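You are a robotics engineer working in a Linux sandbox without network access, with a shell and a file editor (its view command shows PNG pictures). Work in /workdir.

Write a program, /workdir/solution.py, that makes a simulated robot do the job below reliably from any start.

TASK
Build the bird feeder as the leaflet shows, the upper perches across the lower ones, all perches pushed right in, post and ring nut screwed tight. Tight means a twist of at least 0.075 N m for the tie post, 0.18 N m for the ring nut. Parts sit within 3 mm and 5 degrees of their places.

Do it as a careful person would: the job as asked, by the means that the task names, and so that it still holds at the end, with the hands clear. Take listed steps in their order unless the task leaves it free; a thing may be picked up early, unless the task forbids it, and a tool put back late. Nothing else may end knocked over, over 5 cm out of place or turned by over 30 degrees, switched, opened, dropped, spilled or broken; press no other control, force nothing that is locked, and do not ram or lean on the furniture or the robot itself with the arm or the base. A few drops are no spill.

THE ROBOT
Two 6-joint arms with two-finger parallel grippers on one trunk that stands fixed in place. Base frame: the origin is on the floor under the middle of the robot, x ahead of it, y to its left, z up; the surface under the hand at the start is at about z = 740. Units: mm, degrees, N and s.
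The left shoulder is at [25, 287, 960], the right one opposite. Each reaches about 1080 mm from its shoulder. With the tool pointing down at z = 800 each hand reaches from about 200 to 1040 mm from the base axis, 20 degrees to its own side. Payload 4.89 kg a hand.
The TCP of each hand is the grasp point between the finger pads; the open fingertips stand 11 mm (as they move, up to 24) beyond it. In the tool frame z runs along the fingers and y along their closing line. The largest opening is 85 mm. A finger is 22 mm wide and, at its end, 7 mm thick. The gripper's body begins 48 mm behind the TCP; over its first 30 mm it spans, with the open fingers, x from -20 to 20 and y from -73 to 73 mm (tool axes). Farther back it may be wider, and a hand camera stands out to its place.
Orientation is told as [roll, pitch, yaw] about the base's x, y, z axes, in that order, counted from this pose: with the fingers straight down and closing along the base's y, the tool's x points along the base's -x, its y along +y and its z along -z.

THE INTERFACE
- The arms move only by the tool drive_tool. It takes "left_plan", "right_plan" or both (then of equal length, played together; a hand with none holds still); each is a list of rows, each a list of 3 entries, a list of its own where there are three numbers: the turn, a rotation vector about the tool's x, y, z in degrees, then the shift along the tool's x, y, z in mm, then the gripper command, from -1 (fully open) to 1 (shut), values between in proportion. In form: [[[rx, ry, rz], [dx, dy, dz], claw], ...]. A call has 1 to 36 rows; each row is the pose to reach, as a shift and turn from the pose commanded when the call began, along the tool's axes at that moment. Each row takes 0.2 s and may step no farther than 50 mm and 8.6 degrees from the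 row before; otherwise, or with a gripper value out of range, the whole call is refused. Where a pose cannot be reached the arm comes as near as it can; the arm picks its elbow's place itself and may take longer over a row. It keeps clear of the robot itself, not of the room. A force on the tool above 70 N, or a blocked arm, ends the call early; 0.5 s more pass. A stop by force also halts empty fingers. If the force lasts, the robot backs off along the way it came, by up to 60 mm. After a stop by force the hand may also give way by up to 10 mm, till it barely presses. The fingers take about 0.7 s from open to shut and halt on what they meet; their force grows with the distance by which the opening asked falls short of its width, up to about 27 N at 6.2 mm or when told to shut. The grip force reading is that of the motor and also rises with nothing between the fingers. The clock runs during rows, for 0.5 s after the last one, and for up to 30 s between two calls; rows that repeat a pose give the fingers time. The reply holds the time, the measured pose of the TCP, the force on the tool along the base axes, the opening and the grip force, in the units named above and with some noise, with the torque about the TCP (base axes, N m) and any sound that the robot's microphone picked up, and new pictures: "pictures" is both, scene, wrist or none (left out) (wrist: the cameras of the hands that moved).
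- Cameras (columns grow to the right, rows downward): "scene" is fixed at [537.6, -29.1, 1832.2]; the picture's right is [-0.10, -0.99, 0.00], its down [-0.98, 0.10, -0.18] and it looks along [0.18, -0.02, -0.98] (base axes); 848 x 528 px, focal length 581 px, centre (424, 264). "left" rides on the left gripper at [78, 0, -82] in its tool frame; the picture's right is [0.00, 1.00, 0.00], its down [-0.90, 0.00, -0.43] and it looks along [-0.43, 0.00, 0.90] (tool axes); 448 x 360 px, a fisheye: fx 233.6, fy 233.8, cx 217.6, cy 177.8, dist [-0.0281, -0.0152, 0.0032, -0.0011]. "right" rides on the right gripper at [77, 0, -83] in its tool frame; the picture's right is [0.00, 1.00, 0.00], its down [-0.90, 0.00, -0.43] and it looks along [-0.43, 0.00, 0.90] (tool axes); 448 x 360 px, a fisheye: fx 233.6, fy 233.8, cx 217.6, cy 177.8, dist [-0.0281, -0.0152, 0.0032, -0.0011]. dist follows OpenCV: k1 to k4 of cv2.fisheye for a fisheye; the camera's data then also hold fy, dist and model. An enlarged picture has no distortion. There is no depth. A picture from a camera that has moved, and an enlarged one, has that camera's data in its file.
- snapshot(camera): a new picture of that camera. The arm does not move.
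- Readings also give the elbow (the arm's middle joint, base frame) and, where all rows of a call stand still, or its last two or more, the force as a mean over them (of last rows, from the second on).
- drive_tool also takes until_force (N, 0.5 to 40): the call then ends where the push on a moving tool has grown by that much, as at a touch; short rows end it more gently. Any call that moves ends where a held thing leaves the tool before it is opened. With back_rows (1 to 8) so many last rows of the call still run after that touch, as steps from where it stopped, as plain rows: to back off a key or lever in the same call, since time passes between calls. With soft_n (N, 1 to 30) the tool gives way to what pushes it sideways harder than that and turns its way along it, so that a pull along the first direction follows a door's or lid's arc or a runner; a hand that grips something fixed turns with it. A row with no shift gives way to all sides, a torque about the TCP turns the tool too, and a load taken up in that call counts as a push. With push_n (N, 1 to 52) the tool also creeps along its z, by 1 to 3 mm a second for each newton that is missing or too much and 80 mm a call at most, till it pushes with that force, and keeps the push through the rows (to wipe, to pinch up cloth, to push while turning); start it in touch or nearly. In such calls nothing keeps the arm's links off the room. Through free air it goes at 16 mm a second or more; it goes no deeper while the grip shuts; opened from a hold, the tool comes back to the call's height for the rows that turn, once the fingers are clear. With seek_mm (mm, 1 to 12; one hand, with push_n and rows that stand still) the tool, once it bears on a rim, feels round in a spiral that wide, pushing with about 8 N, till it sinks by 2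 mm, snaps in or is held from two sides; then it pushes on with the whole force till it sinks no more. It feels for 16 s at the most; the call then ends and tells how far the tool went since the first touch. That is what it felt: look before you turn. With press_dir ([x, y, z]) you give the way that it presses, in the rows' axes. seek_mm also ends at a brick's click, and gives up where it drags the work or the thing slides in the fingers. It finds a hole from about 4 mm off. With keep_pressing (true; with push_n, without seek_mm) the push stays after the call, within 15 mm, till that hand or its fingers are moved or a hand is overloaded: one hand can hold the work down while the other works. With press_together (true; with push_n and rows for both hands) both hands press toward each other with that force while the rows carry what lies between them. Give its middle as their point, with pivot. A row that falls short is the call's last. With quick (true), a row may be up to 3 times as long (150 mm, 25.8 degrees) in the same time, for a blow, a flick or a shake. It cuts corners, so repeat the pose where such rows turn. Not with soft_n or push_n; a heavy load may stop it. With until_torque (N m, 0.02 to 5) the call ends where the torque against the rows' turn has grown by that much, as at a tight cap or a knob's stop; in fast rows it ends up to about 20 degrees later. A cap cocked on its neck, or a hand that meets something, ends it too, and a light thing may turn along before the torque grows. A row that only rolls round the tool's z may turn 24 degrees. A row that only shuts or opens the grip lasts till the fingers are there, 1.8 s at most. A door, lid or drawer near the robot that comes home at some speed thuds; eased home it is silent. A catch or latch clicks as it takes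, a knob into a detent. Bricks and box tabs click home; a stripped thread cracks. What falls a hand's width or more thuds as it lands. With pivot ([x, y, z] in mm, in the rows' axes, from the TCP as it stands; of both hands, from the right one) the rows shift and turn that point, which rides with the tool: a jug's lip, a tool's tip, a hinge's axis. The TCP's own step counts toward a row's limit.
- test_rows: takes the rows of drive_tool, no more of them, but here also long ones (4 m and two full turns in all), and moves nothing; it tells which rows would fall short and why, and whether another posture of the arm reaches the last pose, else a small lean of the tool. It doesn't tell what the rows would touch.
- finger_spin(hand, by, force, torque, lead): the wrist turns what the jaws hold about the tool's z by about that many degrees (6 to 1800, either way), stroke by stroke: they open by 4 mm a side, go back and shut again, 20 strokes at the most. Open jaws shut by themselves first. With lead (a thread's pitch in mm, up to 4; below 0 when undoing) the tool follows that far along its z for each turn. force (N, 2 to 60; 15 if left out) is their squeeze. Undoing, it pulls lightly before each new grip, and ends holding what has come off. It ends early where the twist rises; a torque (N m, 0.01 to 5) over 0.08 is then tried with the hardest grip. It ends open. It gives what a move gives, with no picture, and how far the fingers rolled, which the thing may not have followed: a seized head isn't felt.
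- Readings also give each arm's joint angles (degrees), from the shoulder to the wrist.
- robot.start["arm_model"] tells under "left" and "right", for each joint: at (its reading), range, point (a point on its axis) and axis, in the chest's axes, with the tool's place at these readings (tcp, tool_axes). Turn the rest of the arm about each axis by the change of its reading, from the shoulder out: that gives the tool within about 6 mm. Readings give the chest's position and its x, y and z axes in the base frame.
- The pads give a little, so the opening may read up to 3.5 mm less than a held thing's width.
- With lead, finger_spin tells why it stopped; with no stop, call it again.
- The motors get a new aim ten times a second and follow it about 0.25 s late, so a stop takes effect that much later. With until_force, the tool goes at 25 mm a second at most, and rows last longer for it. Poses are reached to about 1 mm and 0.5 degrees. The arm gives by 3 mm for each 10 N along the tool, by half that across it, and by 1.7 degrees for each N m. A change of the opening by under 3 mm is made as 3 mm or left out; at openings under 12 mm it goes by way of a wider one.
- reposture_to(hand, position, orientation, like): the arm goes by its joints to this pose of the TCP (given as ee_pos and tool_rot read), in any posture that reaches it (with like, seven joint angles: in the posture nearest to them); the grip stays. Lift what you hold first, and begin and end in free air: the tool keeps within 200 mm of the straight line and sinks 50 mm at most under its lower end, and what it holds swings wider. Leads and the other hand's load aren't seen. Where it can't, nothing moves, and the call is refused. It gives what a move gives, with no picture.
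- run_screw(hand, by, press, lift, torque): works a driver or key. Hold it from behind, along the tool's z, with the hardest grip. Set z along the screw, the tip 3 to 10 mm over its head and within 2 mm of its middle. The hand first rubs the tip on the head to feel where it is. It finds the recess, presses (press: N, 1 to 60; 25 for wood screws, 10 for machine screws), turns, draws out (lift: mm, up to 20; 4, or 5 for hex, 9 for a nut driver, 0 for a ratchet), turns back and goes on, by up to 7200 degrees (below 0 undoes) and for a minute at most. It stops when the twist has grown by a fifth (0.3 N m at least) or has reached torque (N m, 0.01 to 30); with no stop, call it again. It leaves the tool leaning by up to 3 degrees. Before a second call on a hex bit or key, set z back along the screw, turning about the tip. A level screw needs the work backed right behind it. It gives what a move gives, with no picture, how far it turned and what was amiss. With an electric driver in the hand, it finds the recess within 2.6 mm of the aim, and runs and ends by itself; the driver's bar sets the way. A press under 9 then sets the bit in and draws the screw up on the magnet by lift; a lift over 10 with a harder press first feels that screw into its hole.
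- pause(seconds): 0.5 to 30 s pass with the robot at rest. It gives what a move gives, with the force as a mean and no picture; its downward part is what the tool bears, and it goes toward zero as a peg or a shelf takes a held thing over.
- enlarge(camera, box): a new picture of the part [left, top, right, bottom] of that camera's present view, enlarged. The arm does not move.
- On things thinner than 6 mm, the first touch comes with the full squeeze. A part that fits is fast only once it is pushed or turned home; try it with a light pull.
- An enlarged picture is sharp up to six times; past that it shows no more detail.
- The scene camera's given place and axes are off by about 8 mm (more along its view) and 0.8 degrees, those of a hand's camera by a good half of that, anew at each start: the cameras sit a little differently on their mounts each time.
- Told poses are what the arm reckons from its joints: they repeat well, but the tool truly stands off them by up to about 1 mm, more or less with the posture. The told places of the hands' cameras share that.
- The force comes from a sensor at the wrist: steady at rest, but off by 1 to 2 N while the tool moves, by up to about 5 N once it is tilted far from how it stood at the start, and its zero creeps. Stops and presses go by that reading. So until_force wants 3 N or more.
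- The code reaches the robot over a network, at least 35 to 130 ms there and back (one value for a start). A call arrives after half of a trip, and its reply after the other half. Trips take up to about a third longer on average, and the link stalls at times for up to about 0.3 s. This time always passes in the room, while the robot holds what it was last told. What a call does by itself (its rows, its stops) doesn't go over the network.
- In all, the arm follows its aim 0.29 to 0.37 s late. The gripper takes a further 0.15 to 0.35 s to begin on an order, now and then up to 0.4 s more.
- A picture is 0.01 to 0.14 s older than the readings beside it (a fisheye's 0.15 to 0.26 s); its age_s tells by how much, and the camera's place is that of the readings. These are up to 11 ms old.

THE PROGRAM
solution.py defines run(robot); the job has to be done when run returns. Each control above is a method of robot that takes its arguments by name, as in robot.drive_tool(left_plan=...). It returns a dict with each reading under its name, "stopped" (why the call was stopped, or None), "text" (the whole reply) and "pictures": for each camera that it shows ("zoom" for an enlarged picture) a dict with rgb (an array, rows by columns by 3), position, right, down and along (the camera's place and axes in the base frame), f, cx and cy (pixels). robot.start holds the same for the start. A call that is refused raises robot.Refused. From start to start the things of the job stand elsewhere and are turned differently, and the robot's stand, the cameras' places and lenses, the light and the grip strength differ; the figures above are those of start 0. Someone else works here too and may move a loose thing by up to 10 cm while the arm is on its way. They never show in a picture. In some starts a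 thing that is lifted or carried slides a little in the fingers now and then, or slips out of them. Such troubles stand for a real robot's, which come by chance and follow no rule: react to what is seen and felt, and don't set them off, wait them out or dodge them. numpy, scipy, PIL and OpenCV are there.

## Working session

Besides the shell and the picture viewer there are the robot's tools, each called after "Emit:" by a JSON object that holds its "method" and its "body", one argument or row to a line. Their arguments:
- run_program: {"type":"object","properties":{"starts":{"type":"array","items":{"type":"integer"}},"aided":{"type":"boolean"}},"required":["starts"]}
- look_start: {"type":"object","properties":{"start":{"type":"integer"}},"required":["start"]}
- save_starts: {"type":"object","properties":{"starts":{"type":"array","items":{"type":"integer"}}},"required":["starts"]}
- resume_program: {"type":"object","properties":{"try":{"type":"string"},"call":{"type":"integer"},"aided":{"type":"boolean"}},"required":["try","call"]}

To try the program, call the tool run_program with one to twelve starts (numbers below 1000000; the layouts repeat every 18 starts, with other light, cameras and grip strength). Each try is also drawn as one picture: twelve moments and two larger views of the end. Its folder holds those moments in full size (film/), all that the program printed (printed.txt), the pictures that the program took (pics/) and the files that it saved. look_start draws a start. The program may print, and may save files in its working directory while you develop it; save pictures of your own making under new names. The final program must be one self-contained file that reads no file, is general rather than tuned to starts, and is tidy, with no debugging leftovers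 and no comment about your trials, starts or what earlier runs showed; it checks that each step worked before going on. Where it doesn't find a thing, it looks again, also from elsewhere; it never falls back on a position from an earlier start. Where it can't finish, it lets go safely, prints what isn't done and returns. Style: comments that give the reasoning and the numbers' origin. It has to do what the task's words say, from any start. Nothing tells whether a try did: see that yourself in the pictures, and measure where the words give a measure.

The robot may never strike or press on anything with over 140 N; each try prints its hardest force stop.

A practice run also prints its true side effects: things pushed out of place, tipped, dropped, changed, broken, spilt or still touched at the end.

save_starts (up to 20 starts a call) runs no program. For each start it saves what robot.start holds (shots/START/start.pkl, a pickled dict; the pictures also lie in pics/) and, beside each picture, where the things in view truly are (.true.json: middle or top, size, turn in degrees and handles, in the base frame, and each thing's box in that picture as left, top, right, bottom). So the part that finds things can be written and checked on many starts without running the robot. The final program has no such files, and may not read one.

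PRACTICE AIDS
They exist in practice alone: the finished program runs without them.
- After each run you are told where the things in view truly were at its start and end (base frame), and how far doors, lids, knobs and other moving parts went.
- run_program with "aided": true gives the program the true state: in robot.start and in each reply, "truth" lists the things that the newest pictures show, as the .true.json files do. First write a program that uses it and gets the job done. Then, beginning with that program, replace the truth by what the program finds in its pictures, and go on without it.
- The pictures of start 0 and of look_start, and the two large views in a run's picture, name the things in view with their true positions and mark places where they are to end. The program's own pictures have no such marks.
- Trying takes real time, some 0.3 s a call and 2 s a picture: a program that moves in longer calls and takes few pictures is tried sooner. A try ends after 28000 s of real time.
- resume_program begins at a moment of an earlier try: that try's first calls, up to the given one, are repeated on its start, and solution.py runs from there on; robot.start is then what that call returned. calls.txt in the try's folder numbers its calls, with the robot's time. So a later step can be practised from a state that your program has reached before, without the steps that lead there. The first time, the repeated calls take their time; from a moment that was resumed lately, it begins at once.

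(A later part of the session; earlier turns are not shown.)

```bash
cd /workdir; ls; ls dev runs; wc -l dev/*.py; cat dev/base0.py
```

```text
dev
pics
runs
shots
solution.py
start0
tab.py
dev:
M0L.pkl
base0.py
bright.py
core0.py
e1.py
e2.py
e3.py
e4.py
mont.py
o1.py
o2.py
o3.py
o4.py
off.py
shapes0.py
showlog.py

runs:
002_start0
003_start0
004_start0
005_start0
006_start0
007_start0
  111 dev/base0.py
    6 dev/bright.py
  165 dev/core0.py
   15 dev/e1.py
   24 dev/e2.py
   36 dev/e3.py
    9 dev/e4.py
   14 dev/mont.py
   14 dev/o1.py
   17 dev/o2.py
   16 dev/o3.py
   28 dev/o4.py
   89 dev/off.py
   27 dev/shapes0.py
    6 dev/showlog.py
  577 total
import numpy as np, pickle, time
from scipy.spatial.transform import Rotation as Rot
np.set_printoptions(precision=2, suppress=True, linewidth=200)
DOWN = np.diag([-1.0, 1.0, -1.0])
def pose(R=np.eye(3), p=(0,0,0)):
    T=np.eye(4); T[:3,:3]=R; T[:3,3]=p; return T
def rot(v): return Rot.from_rotvec(np.asarray(v,float),degrees=True).as_matrix()
def rotvec(R): return Rot.from_matrix(R).as_rotvec(degrees=True)
def inv(T): return pose(T[:3,:3].T,-T[:3,:3].T@T[:3,3])
def toolR(yaw=0,tilt=0):
    # tilt>0: fingers point away from the camera side (body leans to the camera side)
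    return rot([0,0,yaw])@rot([0,-tilt,0])@DOWN
LOG=[]
class Arm:
    def __init__(s,robot,side):
        s.r=robot; s.side=side; s.last=robot.start; s.cmd=s.meas(); s.grip=1-2*s.last[side+'_finger_gap']/85.1 if s.last[side+'_finger_gap']<84 else -1
    def meas(s):
        return pose(Rot.from_euler('xyz',s.last[s.side+'_tool_rot'],degrees=True).as_matrix()@DOWN,s.last[s.side+'_ee_pos'])
    def get(s,k): return np.array(s.last[s.side+'_'+k])
    def rows(s,T,step=40,ang=8):
        D=inv(s.cmd)@T; rv=rotvec(D[:3,:3]); d=D[:3,3]
        n=int(max(1,np.ceil(np.linalg.norm(d)/step),np.ceil(np.linalg.norm(rv)/ang)))
        return [[list(map(float,rv*k/n)),list(map(float,d*k/n)),float(s.grip)] for k in range(1,n+1)]
    def move(s,T,step=40,ang=8,hold=1,show=False,**kw):
        while True:
            rows=s.rows(T,step,ang)
            if len(rows)+hold<=36: break
            rows=rows[:30]
            s.last=s.r.drive_tool(**{s.side+'_plan':rows})
            s.cmd=s.cmd@pose(rot(rows[-1][0]),rows[-1][1])
        rows+=[rows[-1]]*hold
        s.last=s.r.drive_tool(**{s.side+'_plan':rows},**kw)
        s.cmd=T.copy()
        E=inv(T)@s.meas()
        if s.last['stopped'] or np.linalg.norm(E[:3,3])>3: s.cmd=s.meas()
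        print(f"{s.last['time_s']:.1f}",s.side,'to',T[:3,3],'err',s.meas()[:3,3]-T[:3,3],rotvec(E[:3,:3]),'F',s.get('contact_force'),'M',s.get('wrist_torque'),'gap',s.get('finger_gap'),s.get('gripper_force'),s.last['stopped'] or '')
        if show or s.last['stopped']: print('   >>',[l for l in s.last['text'].split('\n') if not l.startswith(('left_','right_','chest','time'))])
        return s.last
    def gap(s,mm):
        s.grip=float(np.clip(1-2*mm/85,-1,1))
        s.last=s.r.drive_tool(**{s.side+'_plan':[[[0,0,0],[0,0,0],s.grip]]*2})
        print(f"{s.last['time_s']:.1f}",s.side,'gap',mm,'->',s.get('finger_gap'),s.get('gripper_force'),'F',s.get('contact_force'),s.last['stopped'] or '')
    def zoom(s,box,tag='',cam=None):
        r=s.r.enlarge(camera=cam or s.side,box=[int(b) for b in box])
        LOG.append(dict(tag=tag,cam=cam or s.side,box=box,pic=r['pictures']['zoom'],tool=s.meas(),gap=float(s.get('finger_gap')),truth=r.get('truth')))
        return r
    def snap(s,tag='',cam=None):
        r=s.r.snapshot(camera=cam or s.side); print(r.keys())
        LOG.append(dict(tag=tag,cam=cam or s.side,box=None,pic=r['pictures'][cam or s.side],tool=s.meas(),gap=float(s.get('finger_gap')),truth=r.get('truth')))
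        return r
CAM=pose(np.array([[0,1,0],[-.902,0,-.431],[-.431,0,.902]]).T,[77,0,-83])
def view_pose(target,dist,yaw,tilt):
    R=toolR(yaw,tilt); a=R@CAM[:3,2]
    return pose(R,np.array(target)-a*dist-R@CAM[:3,3])
def save(): pickle.dump(LOG,open('log.pkl','wb'))
ZERO=np.array([[-1.,0,0],[0,0,-1],[0,-1,0]]).T
MIR=np.diag([1.,-1,1,1])
def ik(side,T):
    if side=='right': T=MIR@T@MIR
    W=T[:3,3]-242*T[:3,2]-[60,420,960]
    r=np.hypot(*W[:2]); psi=np.arctan2(W[1],W[0])+np.arcsin(134/r)
    A=rot([0,0,-np.degrees(psi)])
    th,q5,q6=Rot.from_matrix(A@T[:3,:3]@ZERO.T).as_euler('YXY')
    W=A@W; u,v=W[0]-100*np.cos(th),W[2]+100*np.sin(th)
    c=(u*u+v*v-425**2-392**2)/(2*425*392)
    if c>np.cos(np.radians(12)): return None
    q3=np.arccos(c); q2=np.arctan2(u,v)-np.arctan2(392*np.sin(q3),425+392*np.cos(q3))
    q=np.degrees([-psi,q2,q3,(q2+q3-th+1.3)%(2*np.pi)-1.3,q5,q6])
    if abs(q[5])>170 or not 20<q[4]<160: return None
    return q
def fk(side,q):
    q1,q2,q3,q4,q5,q6=q
    A=rot([0,0,-q1]); p=np.array([60,420,960.])+A@([0,-134,0]+rot([0,q2,0])@[0,0,425]+rot([0,q2+q3,0])@[0,0,392]+rot([0,q2+q3-q4,0])@[100,0,0])
    R=A@rot([0,q2+q3-q4,0])@rot([q5,0,0])@rot([0,q6,0])@ZERO
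    T=pose(R,p+242*R[:,2])
    return MIR@T@MIR if side=='right' else T
def jmove(s,T):
    q0=ik(s.side,s.cmd); q1=ik(s.side,T)
    if q0 is None: q0=s.get('joint angles')[[0,1,3,4,5,6]]
    if q1 is None: print('unreachable',T[:3,3]); return False
    n=1
    while True:
        P=[s.cmd]+[fk(s.side,q0+(q1-q0)*k/n) for k in range(1,n)]+[T]
        if all(np.linalg.norm(b[:3,3]-a[:3,3])<48 and np.linalg.norm(rotvec(a[:3,:3].T@b[:3,:3]))<8.3 for a,b in zip(P,P[1:])): break
        n+=1
    P=P[1:]+[T]
    while P:
        c,P=P[:36],P[36:]
        rows=[[list(map(float,rotvec((inv(s.cmd)@X)[:3,:3]))),list(map(float,(inv(s.cmd)@X)[:3,3])),float(s.grip)] for X in c]
        s.last=s.r.drive_tool(**{s.side+'_plan':rows}); s.cmd=c[-1].copy()
        if s.last['stopped']: print(s.last['stopped']); s.cmd=s.meas(); return False
    print(f"{s.last['time_s']:.1f}",s.side,'jto',T[:3,3],'err',s.meas()[:3,3]-T[:3,3],rotvec((inv(T)@s.meas())[:3,:3]),s.get('joint angles')[[0,1,3,4,5,6]]-q1)
    return True
Arm.jmove=jmove
def boxfor(T,tgt,half):
    c=inv(T@CAM)@np.r_[tgt,1]
    xs=np.array([[c[0]+a*half,c[1]+b*half] for a,b in[(-1,0),(1,0),(0,-1),(0,1)]])/c[2]
    r=np.linalg.norm(xs,axis=1); t=np.arctan(r); td=t*(1-.0281*t**2-.0152*t**4)
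    px=xs*(td/r)[:,None]*233.6+[217.6,177.8]
    return [px[0,0],px[2,1],px[1,0],px[3,1]]
def survey(A,tgt,dist,half,views,tag):
    for yaw,tilt in views:
        T=view_pose(tgt,dist,yaw,tilt)
        if ik(A.side,T) is None: print('skip',tag,yaw,tilt); continue
        if A.jmove(T): A.zoom(boxfor(T,tgt,half),tag)
def show(r):
    print('   >>',r['stopped'],[l for l in r['text'].split('\n') if not l.startswith(('left_','right_','chest','time'))],{k:v for k,v in r.items() if not k.startswith(('left_','right_','chest','time','text','truth','pictures','stopped','arm_model'))})
def tr(r,*names):
    print('   truth',[(t['name'],t['centre'],t['yaw'],t['tilt']) for t in r.get('truth',[]) if t['name'] in names])
def state(A):
    print(f"   {A.last['time_s']:.1f}",A.side,A.get('ee_pos'),A.get('tool_rot'),'F',A.get('contact_force'),'M',A.get('wrist_torque'),'gap',A.get('finger_gap'),A.get('gripper_force'),'q6',A.get('joint angles')[6])
```

```bash
cd /workdir; cat dev/core0.py; cat dev/shapes0.py
```

```text
import itertools
import cv2
import numpy as np
from scipy.spatial import ConvexHull
from scipy.spatial.transform import Rotation

X, Y, Z = np.eye(3)
def pose(R=np.eye(3), p=(0, 0, 0)):
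    T = np.eye(4); T[:3, :3], T[:3, 3] = R, p
    return T
def rot(v): return cv2.Rodrigues(np.radians(np.asarray(v, float)))[0]
def rotvec(R): return Rotation.from_matrix(R).as_rotvec(degrees=True)
def inv(T): return pose(T[:3, :3].T, -T[:3, :3].T @ T[:3, 3])
def apply(T, pts): return np.asarray(pts, float) @ T[:3, :3].T + T[:3, 3]
def unit(v): return v / np.maximum(np.linalg.norm(v, axis=-1, keepdims=True), 1e-9)
def nudge(T, d): return pose(rot(d[3:]) @ T[:3, :3], T[:3, 3] + d[:3])

def block(xs, ys, zs): return np.array(list(itertools.product(xs, ys, zs)), float)
def prism(outline, axis, ends):
    return np.array([np.insert(np.array(p, float), axis, e) for p in outline for e in ends])
def mirrored(solids, axis):
    flip = np.ones(3); flip[axis] = -1
    return solids + [s * flip for s in solids]
def four_sides(solids): return [s @ rot(Z * a).T for a in (0, 90, 180, 270) for s in solids]
def ring(centre, axis, radius, n):
    u = np.roll(axis, 1); v = np.cross(axis, u)
    a = (np.arange(n)[:, None] + .5) * 2 * np.pi / n
    return centre + radius * (np.cos(a) * u + np.sin(a) * v), np.cos(a) * v - np.sin(a) * u

class Shape:
    def __init__(self, solids=(), drums=(), circles=(), hoops=(), step=1.5, clear=False):
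        self.clear = clear
        self.solids = list(solids)
        samples = []
        def add(points, tangents, radius=0.0):
            samples.append(np.c_[points, np.broadcast_to(tangents, points.shape), np.full(len(points), radius)])
        circles = list(circles)
        for axis, radius, a, b in drums:
            self.solids.append(np.vstack([ring(axis * e, axis, radius, 16)[0] for e in (a, b)]))
            line = np.linspace(a, b, int((b - a) / step) + 3)[1:-1, None] * axis
            add(line, axis, radius); add(line, axis, -radius)
        for centre, axis, radius in circles:
            add(*ring(centre, axis, radius, max(16, int(6.3 * radius / step))))
        for centre, axis, radius, wire in hoops:
            points, tangents = ring(centre, axis, radius, 48)
            add(points, tangents, wire); add(points, tangents, -wire)
            for k in range(0, 48, 6):
                self.solids.append(np.vstack([p + .9 * wire * np.array([axis, -axis, unit(p - centre), unit(centre - p)]) for p in points[[k - 6, k - 3, k]]]))
        faces = []
        for s in self.solids:
            eq = ConvexHull(s).equations
            faces.append(eq[np.sort(np.unique(eq.round(4), axis=0, return_index=True)[1])])
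        self.planes = np.vstack(faces)
        self.first = np.cumsum([0] + [len(f) for f in faces[:-1]])
        for s, f in zip(solids, faces):
            on = np.abs(s @ f[:, :3].T + f[:, 3]) < 2e-3
            for i, j in itertools.combinations(range(len(s)), 2):
                length = np.linalg.norm(s[j] - s[i])
                if (on[i] & on[j]).sum() >= 2 and length > step:
                    n = int(length / step + .37)
                    points = s[i] + (np.arange(n)[:, None] + .5) / n * (s[j] - s[i])
                    t = (s[j] - s[i]) / length
                    u = f[on[i] & on[j]][0, :3]
                    a = np.radians(np.arange(7, 360, 15))[:, None]
                    probe = points[:, None] + .1 * (np.cos(a) * u + np.sin(a) * np.cross(t, u))
                    filled = (self.distance(probe.reshape(-1, 3)) < 0).reshape(n, -1).sum(1)
                    add(points[(filled != 12) & (filled < 23)], t)
        s = np.vstack(samples)
        s = s[np.sort(np.unique(np.c_[s[:, :3], np.abs(s[:, 3:6]), s[:, 6]].round(1), axis=0, return_index=True)[1])]
        self.points, self.tangents, self.radii = s[:, :3], s[:, 3:6], s[:, 6]
        self.corners = np.vstack(self.solids)

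    def distance(self, points):
        return np.maximum.reduceat(points @ self.planes[:, :3].T + self.planes[:, 3], self.first, axis=1).min(1)

    def hides(self, points, eye, inset=0.12):
        start = points @ self.planes[:, :3].T + self.planes[:, 3] + inset
        slope = (eye - points) @ self.planes[:, :3].T + 1e-9
        t = -start / slope
        enter = np.maximum.reduceat(np.where(slope < 0, t, 0), self.first, axis=1)
        leave = np.minimum.reduceat(np.where(slope > 0, t, 1), self.first, axis=1)
        return (np.maximum(enter, 0) < np.minimum(leave, 1)).any(1)

    def outline(self, eye):
        points = self.points + self.radii[:, None] * unit(np.cross(self.tangents, self.points - eye))
        seen = np.arange(len(points)) if self.clear else np.nonzero(~self.hides(points, eye))[0]
        return points[seen], self.tangents[seen], seen

def sample(image, xy):
    xy = np.ascontiguousarray(xy, np.float32)
    return cv2.remap(image, xy, None, cv2.INTER_LINEAR)

class Picture:
    def __init__(self, data, mount=np.eye(4)):
        self.rgb = data['rgb']
        self.told = pose(Rotation.from_matrix(np.c_[data['right'], data['down'], data['along']]).as_matrix(), data['position'])
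        self.pose = self.told @ mount
        self.f, self.centre = data['f'], np.array([data['cx'], data['cy']]) - .5
        self.size = np.array(self.rgb.shape[1::-1])
        tone = cv2.GaussianBlur(np.sqrt(self.rgb.astype(np.float32) + 10), (0, 0), .9)
        self.gx, self.gy = (cv2.Sobel(tone, cv2.CV_32F, *d, scale=1 / 8) for d in ((1, 0), (0, 1)))
        self.noise = float(np.median(np.sqrt((self.gx ** 2 + self.gy ** 2).sum(2))))
    def project(self, points):
        c = apply(inv(self.pose), points)
        return c[..., :2] / np.maximum(c[..., 2:], 1) * self.f + self.centre
    def edges(self, shape, T, blockers=()):
        eye = self.pose[:3, 3]
        points, tangents, idx = shape.outline(apply(inv(T), eye))
        points, tangents = apply(T, points), tangents @ T[:3, :3].T
        xy = self.project(points)
        normals = np.cross(tangents, unit(points - eye))
        keep = (xy > 3).all(1) & (xy < self.size - 4).all(1) & (np.linalg.norm(normals, axis=1) > .25)
        for other, at in blockers:
            keep[keep] = ~other.hides(apply(inv(at), points[keep]), apply(inv(at), eye))
        return points[keep], xy[keep], unit(normals[keep]), idx[keep]
    def measure(self, shape, T, reach, blockers=()):
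        points, xy, normals, idx = self.edges(shape, T, blockers)
        across = normals @ self.pose[:3, :2]
        length = np.linalg.norm(across, axis=1, keepdims=True)
        across /= length
        lever = normals * self.f / ((points - self.pose[:3, 3]) @ self.pose[:3, 2:3]) / length
        steps = np.arange(-reach - 1, reach + 2)
        along = across[:, ::-1] * [1, -1]
        line = xy[:, None] + steps[:, None] * across[:, None]
        gx, gy = (sum(sample(g, line + k * along[:, None]) for k in (-2, 0, 2)) / 3 for g in (self.gx, self.gy))
        nx, ny = across.T[:, :, None, None]
        power = np.linalg.norm(gx * nx + gy * ny, axis=2)
        clean = np.maximum(power - np.linalg.norm(gx * ny - gy * nx, axis=2) - self.noise, 0)[:, 1:-1]
        a, b, c = power[:, :-2], power[:, 1:-1], power[:, 2:]
        offset = steps[1:-1] + .5 * (a - c) / np.minimum(a - 2 * b + c, -1e-6)
        strength = clean / (clean + 3 * self.noise) * ((b >= a) & (b > c))
        best = np.argmax(strength * np.exp(-(offset / reach) ** 2), axis=1)[:, None]
        strength = np.take_along_axis(strength, best, 1)[:, 0]
        offset = np.where(strength > 0, np.take_along_axis(offset, best, 1)[:, 0], 0)
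        return points, lever, offset, strength, idx
    def ray_to_height(self, xy, z):
        ray = np.r_[(xy - self.centre) / self.f, 1] @ self.pose[:3, :3].T
        return self.pose[:3, 3] + ray * (z - self.pose[2, 3]) / ray[2]
    def edge_maps(self, cell):
        self._maps = getattr(self, '_maps', {})
        if cell not in self._maps:
            maps = []
            for a in np.arange(8) * np.pi / 8:
                c, s = np.float32(np.cos(a)), np.float32(np.sin(a))
                clean = np.maximum(np.linalg.norm(self.gx * c + self.gy * s, axis=2) - 1.5 * np.linalg.norm(self.gx * s - self.gy * c, axis=2) - self.noise, 0)
                clean = cv2.dilate(cv2.blur(clean / (clean + 3 * self.noise), (3, 3)), np.ones((cell | 1, cell | 1)))
                m = cv2.blur(clean, (cell, cell))[cell // 2::cell, cell // 2::cell]
                maps.append(m - .7 * cv2.blur(m, (9, 9)))
            self._maps[cell] = np.array(maps)
        return self._maps[cell]
    def search(self, shape, poses, radius, grain=1.0, blockers=()):
        scale = self.f / apply(inv(self.pose), poses[0][:3, 3])[2]
        cell = max(1, round(grain * scale)); n = int(radius * scale / cell) + 1
        windows = np.lib.stride_tricks.sliding_window_view(np.pad(self.edge_maps(cell), ((0, 0), (n, n), (n, n))), (2 * n + 1,) * 2, (1, 2))
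        found = []
        for T in poses:
            _, xy, normals, _ = self.edges(shape, T, blockers)
            if len(xy) < 10: continue
            across = normals @ self.pose[:3, :2]
            k = np.round(np.arctan2(across[:, 1], across[:, 0]) / np.pi * 8).astype(int) % 8
            u, v = np.minimum((xy + .5) // cell, np.array(windows.shape[2:0:-1]) - 1).astype(int).T
            votes = windows[k, v, u].mean(0)
            dv, du = np.unravel_index(votes.argmax(), votes.shape)
            found.append((float(votes.max()), pose(T[:3, :3], self.ray_to_height(self.project(T[:3, 3]) + (np.array([du, dv]) - n) * cell, T[2, 3]))))
        return sorted(found, key=lambda f: -f[0])
from core0 import *
def dish(h=67,w=3,rim=15,hb=65,wb=4,ib=62,fl=4,so=28,st=26,si=25.9,sc=1.15,sw=3,sf=16,sr=2.9,sz=26.5,tr=2,tz=28):
    side=lambda pts:np.array([(x,s*x,z) for x,z in pts for s in(-1,1)])
    walls=four_sides([side([(hb,fl),(h,rim),(h-w,rim),(ib,fl)]),side([(so,fl),(so,st),(si,st),(so-sw,st-sc),(so-sw,fl)])])
    return Shape(walls+[block((-hb,hb),(-hb,hb),(0,fl)),block((-so+sw,so-sw),(-so+sw,so-sw),(fl,sf))],drums=[(Z,sr,sf,sz)],circles=[(Z*tz,Z,tr),(Z*sf,Z,sr)],step=2.5)
def perch(r=6,t=4,a=-37.5,b=-21.5,c=37.5,ca=1.2,cc=1.2):
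    return Shape(drums=[(X,r,b,c-cc),(X,t,a+ca,b)],circles=[(X*b,X,r),(X*a,X,t-ca),(X*c,X,r-cc)],step=1.5)
def nut(r=11,h=14,R=10,w=2,cz=26):
    return Shape(drums=[(Z,r,0,h)],circles=[(Z*0,Z,r),(Z*h,Z,r)],hoops=[(Z*cz,X,R,w)],step=1.)
def washer(r=11,h=9,i=3.5):
    return Shape(drums=[(Z,r,0,h)],circles=[(Z*0,Z,r),(Z*h,Z,r),(Z*h,Z,i)],step=1.)
def roof(h=58,z0=6,z1=9,t=16,z2=22,r=13,z3=36,i=3.5):
    return Shape([np.vstack([block((-h,h),(-h,h),(z0,z1)),block((-t,t),(-t,t),(z2,))])],drums=[(Z,r,z2,z3)],circles=[(Z*z3,Z,r),(Z*z3,Z,i),(Z*z2,Z,r)],step=2.)
def post(r=6.5,z1=190,t=3,z2=232.5,z3=234,tr=2):
    return Shape(drums=[(Z,r,0,z1),(Z,t,z1,z2)],circles=[(Z*0,Z,r),(Z*z1,Z,r),(Z*z3,Z,tr)],step=2.)
def tube(h=28,w=3,H=40):
    return Shape(four_sides([block((h-w,h),(-h,h),(0,H))]),step=1.5,clear=True)
def port(x0=-12,x1=-9.4,x2=-4.9,x3=-2.2,x4=11.8,fw=15,cw=13,bw=11.7,ci=10.4,top=14,bot=-13.6,cx=4.8,cz=6.4,lz=-3.6,lx=9.2,fl=-11,ch=1.7,dr=7,dz=0,fw2=15):
    fl_=lambda fw:[(-fw+ch,bot),(fw-ch,bot),(fw,bot+ch),(fw,top),(-fw,top),(-fw,bot+ch)]
    s=[prism(fl_(fw),0,(x0,x1)),prism(fl_(fw2),0,(x2,x3)),block((x1,x2),(-bw,bw),(bot,top)),block((x3,x4),(-cw,cw),(bot,fl)),block((lx,x4),(-cw,cw),(bot,lz))]
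    s+=mirrored([prism([(x3,bot),(x4,bot),(x4,cz),(cx,top),(x3,top)],1,(ci,cw))],1)
    return Shape(s,circles=[(np.array([x3,0,dz]),X,dr)],step=1.)
def collar(h=28,hy=27.8,z0=8,z1=56,top=64,bot=0,lo=24.6,li=21.5,lx=24.6,sw=24,sy=12,sz=28,sc=2,bx=9,by=10,hz=18,hr=5.5,lc=1.5,lh=3,le=2):
    lip=np.vstack([block((-lx,lx),(li,lo),(bot+lh,top-lh)),block((-lx+le,lx-le),(li,lo-lc),(bot,top))])
    s=mirrored([block((-h,h),(lo,hy),(z0,z1)),lip],1)
    s+=mirrored(mirrored([prism([(sy,z0),(hy,z0),(hy,z1),(sy+sc,z1),(sy,z1-sc)],0,(sw,h))],1)+[block((sw,h),(-sy,sy),(z0,sz)),block((bx,sw),(-by,by),(z0,sz))],0)
    return Shape(s,circles=[(np.array([k*h,0,hz]),X,hr) for k in(-1,1)],step=1.5)
```

```bash
cd /workdir; cat dev/off.py; cat dev/e4.py; cat tab.py; cat dev/showlog.py; cat dev/bright.py
```

```text
import sys,pickle,inspect
sys.path.insert(0,'/workdir/dev')
from core0 import *
import shapes0
from mont import mont
from scipy.spatial import cKDTree
np.set_printoptions(precision=2,suppress=True,linewidth=200)
def draw(p,items,scale=2,g=.6):
    im=((p.rgb[:,:,::-1]/255.)**g*255).astype(np.uint8)
    im=cv2.resize(im,None,fx=scale,fy=scale,interpolation=cv2.INTER_CUBIC)
    for sh,T,*bl in items:
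        for x,y in p.edges(sh,T,*bl)[1]:
            cv2.circle(im,(int(((x+.5)*scale-.5)*16),int(((y+.5)*scale-.5)*16)),14,(0,0,255),-1,cv2.LINE_AA,4)
    return im
def jac(P,lever,c): return np.c_[lever,np.radians(np.cross(P-c,lever))]
def fit(p,sh,T,reaches=(16,16,10,10,6,4,3,2,2),prior=None,blockers=()):
    for r in reaches:
        P,l,o,s,_=p.measure(sh,T,r,blockers)
        J=jac(P,l,T[:3,3]); d=np.zeros(6)
        for it in range(4):
            w=s/(1+((o-J@d)/(r*.3))**2)**2
            d=np.linalg.solve(J.T@(J*w[:,None])+np.diag(prior if prior is not None else [.1]*6),J.T@(w*o))
        T=nudge(T,d)
    return T,float(np.mean(s*np.exp(-o**2)))
def shapefit(fn,par,free,pics,Ts,iters=(4,3,3,2,2,2),view_sigma=(1,1,1,.3,.3,.3),blockers=None):
    """each view has its own pose, tied to the start values by a prior"""
    par=dict(par); T0=[T.copy() for T in Ts]; Ts=list(Ts); n=len(free); m=len(pics); p0=np.array([par[k] for k in free])
    for r in iters:
        sh=fn(**par); D=[]
        for k in free:
            s2=fn(**{**par,k:par[k]+.004})
            f=lambda s:np.c_[s.points,s.radii,np.abs(s.tangents)]
            dist,j=cKDTree(f(s2)).query(f(sh))
            D.append(np.where(dist[:,None]<.02,np.c_[s2.points[j]-sh.points,s2.radii[j]-sh.radii]/.004,0))
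        D=np.array(D).reshape(n,len(sh.points),4); Js=[];O=[];S=[]
        for v,(p,T) in enumerate(zip(pics,Ts)):
            P,l,o,s,idx=p.measure(sh,T,r,blockers[v] if blockers else ())
            J=np.zeros((len(o),n+6*m)); J[:,n+6*v:n+6*v+6]=jac(P,l,T[:3,3])
            side=unit(np.cross(sh.tangents[idx]@T[:3,:3].T,P-p.pose[:3,3]))
            J[:,:n]=np.einsum('knj,nj->nk',D[:,idx,:3],l@T[:3,:3])+D[:,idx,3].T*(side*l).sum(1)[:,None]
            Js.append(J);O.append(o);S.append(s)
        J=np.vstack(Js);o=np.concatenate(O);s=np.concatenate(S)
        pr=np.r_[np.full(n,3.),np.tile(1/np.array(view_sigma)**2,m)]
        cur=np.r_[np.array([par[k] for k in free])-p0,np.concatenate([np.r_[T[:3,3]-A[:3,3],rotvec(T[:3,:3]@A[:3,:3].T)] for T,A in zip(Ts,T0)])]
        d=np.zeros(J.shape[1])
        for it in range(5):
            w=s**2/(1+((o-J@d)/(r*.3))**2)**2
            H=J.T@(J*w[:,None])+np.diag(pr)
            d=np.linalg.solve(H,J.T@(w*o)-pr*cur)
        for i,k in enumerate(free): par[k]+=d[i]
        Ts=[nudge(T,d[n+6*v:n+6*v+6]) for v,T in enumerate(Ts)]
    sd=np.sqrt(np.diag(np.linalg.inv(H)))
    print(' '.join(f'{k}={par[k]:.2f}({sd[i]:.2f})' for i,k in enumerate(free)),'score',np.mean(s*np.exp(-o**2)))
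    return par,Ts
def defaults(fn): return {k:float(v.default) for k,v in inspect.signature(fn).parameters.items()}
def calib(pics,sh,T,mount=np.eye(4),reaches=(14,14,10,8,6,4,3,2,2)):
    for r in reaches:
        Js=[];O=[];S=[]
        for p in pics:
            p.pose=p.told@mount
            P,l,o,s,_=p.measure(sh,T,r)
            C=inv(p.pose)
            Js.append(np.c_[jac(P,l,T[:3,3]),-jac(apply(C,P),l@C[:3,:3].T,0)]);O.append(o);S.append(s)
        J=np.vstack(Js);o=np.concatenate(O);s=np.concatenate(S);d=np.zeros(12)
        for it in range(4):
            w=s/(1+((o-J@d)/(r*.3))**2)**2
            d=np.linalg.solve(J.T@(J*w[:,None])+np.eye(12)*.1,J.T@(w*o))
        T=nudge(T,d[:6]); mount=mount@nudge(np.eye(4),d[6:])
    for p in pics: p.pose=p.told@mount
    return T,mount
def p6(T): return np.r_[T[:3,3],rotvec(T[:3,:3])]
def grab(p,sh,T0,radius=15,yaws=(-3,0,3),prior=[.1,.1,.1,3,3,3],depths=(-6,0,6),blockers=()):
    ray=unit(T0[:3,3]-p.pose[:3,3])
    c=p.search(sh,[nudge(T0,np.r_[ray*d,0,0,a]) for a in yaws for d in depths],radius,blockers=blockers)
    return max((fit(p,sh,T,reaches=(7,6,4,3,2,2),prior=prior,blockers=blockers) for s,T in c[:4]),key=lambda t:t[1])
def handeye(sets,mount=np.eye(4)):
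    """sets: list of (pics, per-view object poses found with p.pose)"""
    from scipy.optimize import least_squares
    rel=[[inv(p.pose)@T for p,T in zip(*s)] for s in sets]
    def res(x):
        M=nudge(np.eye(4),x[:6]); r=[x[:3]/20,x[3:6]/3]
        for k,(s,rl) in enumerate(zip(sets,rel)):
            O=nudge(s[1][0],x[6+6*k:12+6*k])
            for p,C in zip(s[0],rl):
                E=p6(inv(O)@p.told@M@C); r+=[E[:3],E[3:]*2]
        return np.concatenate(r)
    o=least_squares(res,np.zeros(6+6*len(sets)),loss='soft_l1',f_scale=.5)
    print('mount',o.x[:6]); print(o.fun[6:].reshape(-1,6))
    return nudge(np.eye(4),o.x[:6]),[nudge(s[1][0],o.x[6+6*k:12+6*k]) for k,s in enumerate(sets)]
def run(robot):
    L=Arm(robot,'left'); R=Arm(robot,'right'); R.grip=1
    def look():
        tr(L.zoom(boxfor(L.meas(),[793,2.5,765],40),'mate'),'tie post','seed dish')
    R.move(pose(DOWN,[792.5,3.5,768+191-14]),step=1,until_force=4,show=True); state(R); look()
    R.last=robot.finger_spin(hand='right',by=360,force=15,lead=1); show(R.last); state(R); look()
    R.last=robot.finger_spin(hand='right',by=720,force=15,lead=1); show(R.last); state(R); look()
    R.last=robot.finger_spin(hand='right',by=1800,force=15,lead=1,torque=0.12); show(R.last); state(R); look()
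    save()
import json,sys
for s in map(int,sys.argv[1:]):
    T={}
    print('start',s)
    for c in ['scene']:
        d=json.load(open(f'shots/{s}/pics/000_{c}.true.json'))
        for t in d['things']:
            T[(t['name'],tuple(t['centre']))]=t
    for c in ['left','right']:
        d=json.load(open(f'shots/{s}/pics/000_{c}.true.json'))
        for t in d['things']:
            T.setdefault((t['name'],tuple(t['centre'])),t)
    out=[]
    for k,t in sorted(T.items()):
        out.append(f"{t['name'].split()[-1]}({t['centre'][0]:.0f},{t['centre'][1]:.0f},{t['centre'][2]:.0f} y{t['yaw']:.0f}"+(f" T{t['tilt']}" if t['tilt'] else "")+")")
    print('  ',' '.join(out))
import sys,pickle,numpy as np
from mont import mont
L=pickle.load(open(sys.argv[1]+'/log.pkl','rb'))
tags=sys.argv[4:]
sel=[(i,l) for i,l in enumerate(L) if l['tag'] in tags or str(i) in tags or not tags]
mont([l['pic']['rgb'][:,:,::-1] for i,l in sel],int(sys.argv[2]),'/workdir/pics/m.png',int(sys.argv[3]) or None,[f"{i} {l['tag']}" for i,l in sel])
import sys,pickle,numpy as np,cv2
from mont import mont
L=pickle.load(open(sys.argv[1]+'/log.pkl','rb'))
ids=[int(a) for a in sys.argv[5:]]
g=float(sys.argv[4])
mont([((L[i]['pic']['rgb'][:,:,::-1]/255.)**g*255*1.2).clip(0,255).astype(np.uint8) for i in ids],int(sys.argv[2]),'/workdir/pics/m.png',int(sys.argv[3]) or None,ids)
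```

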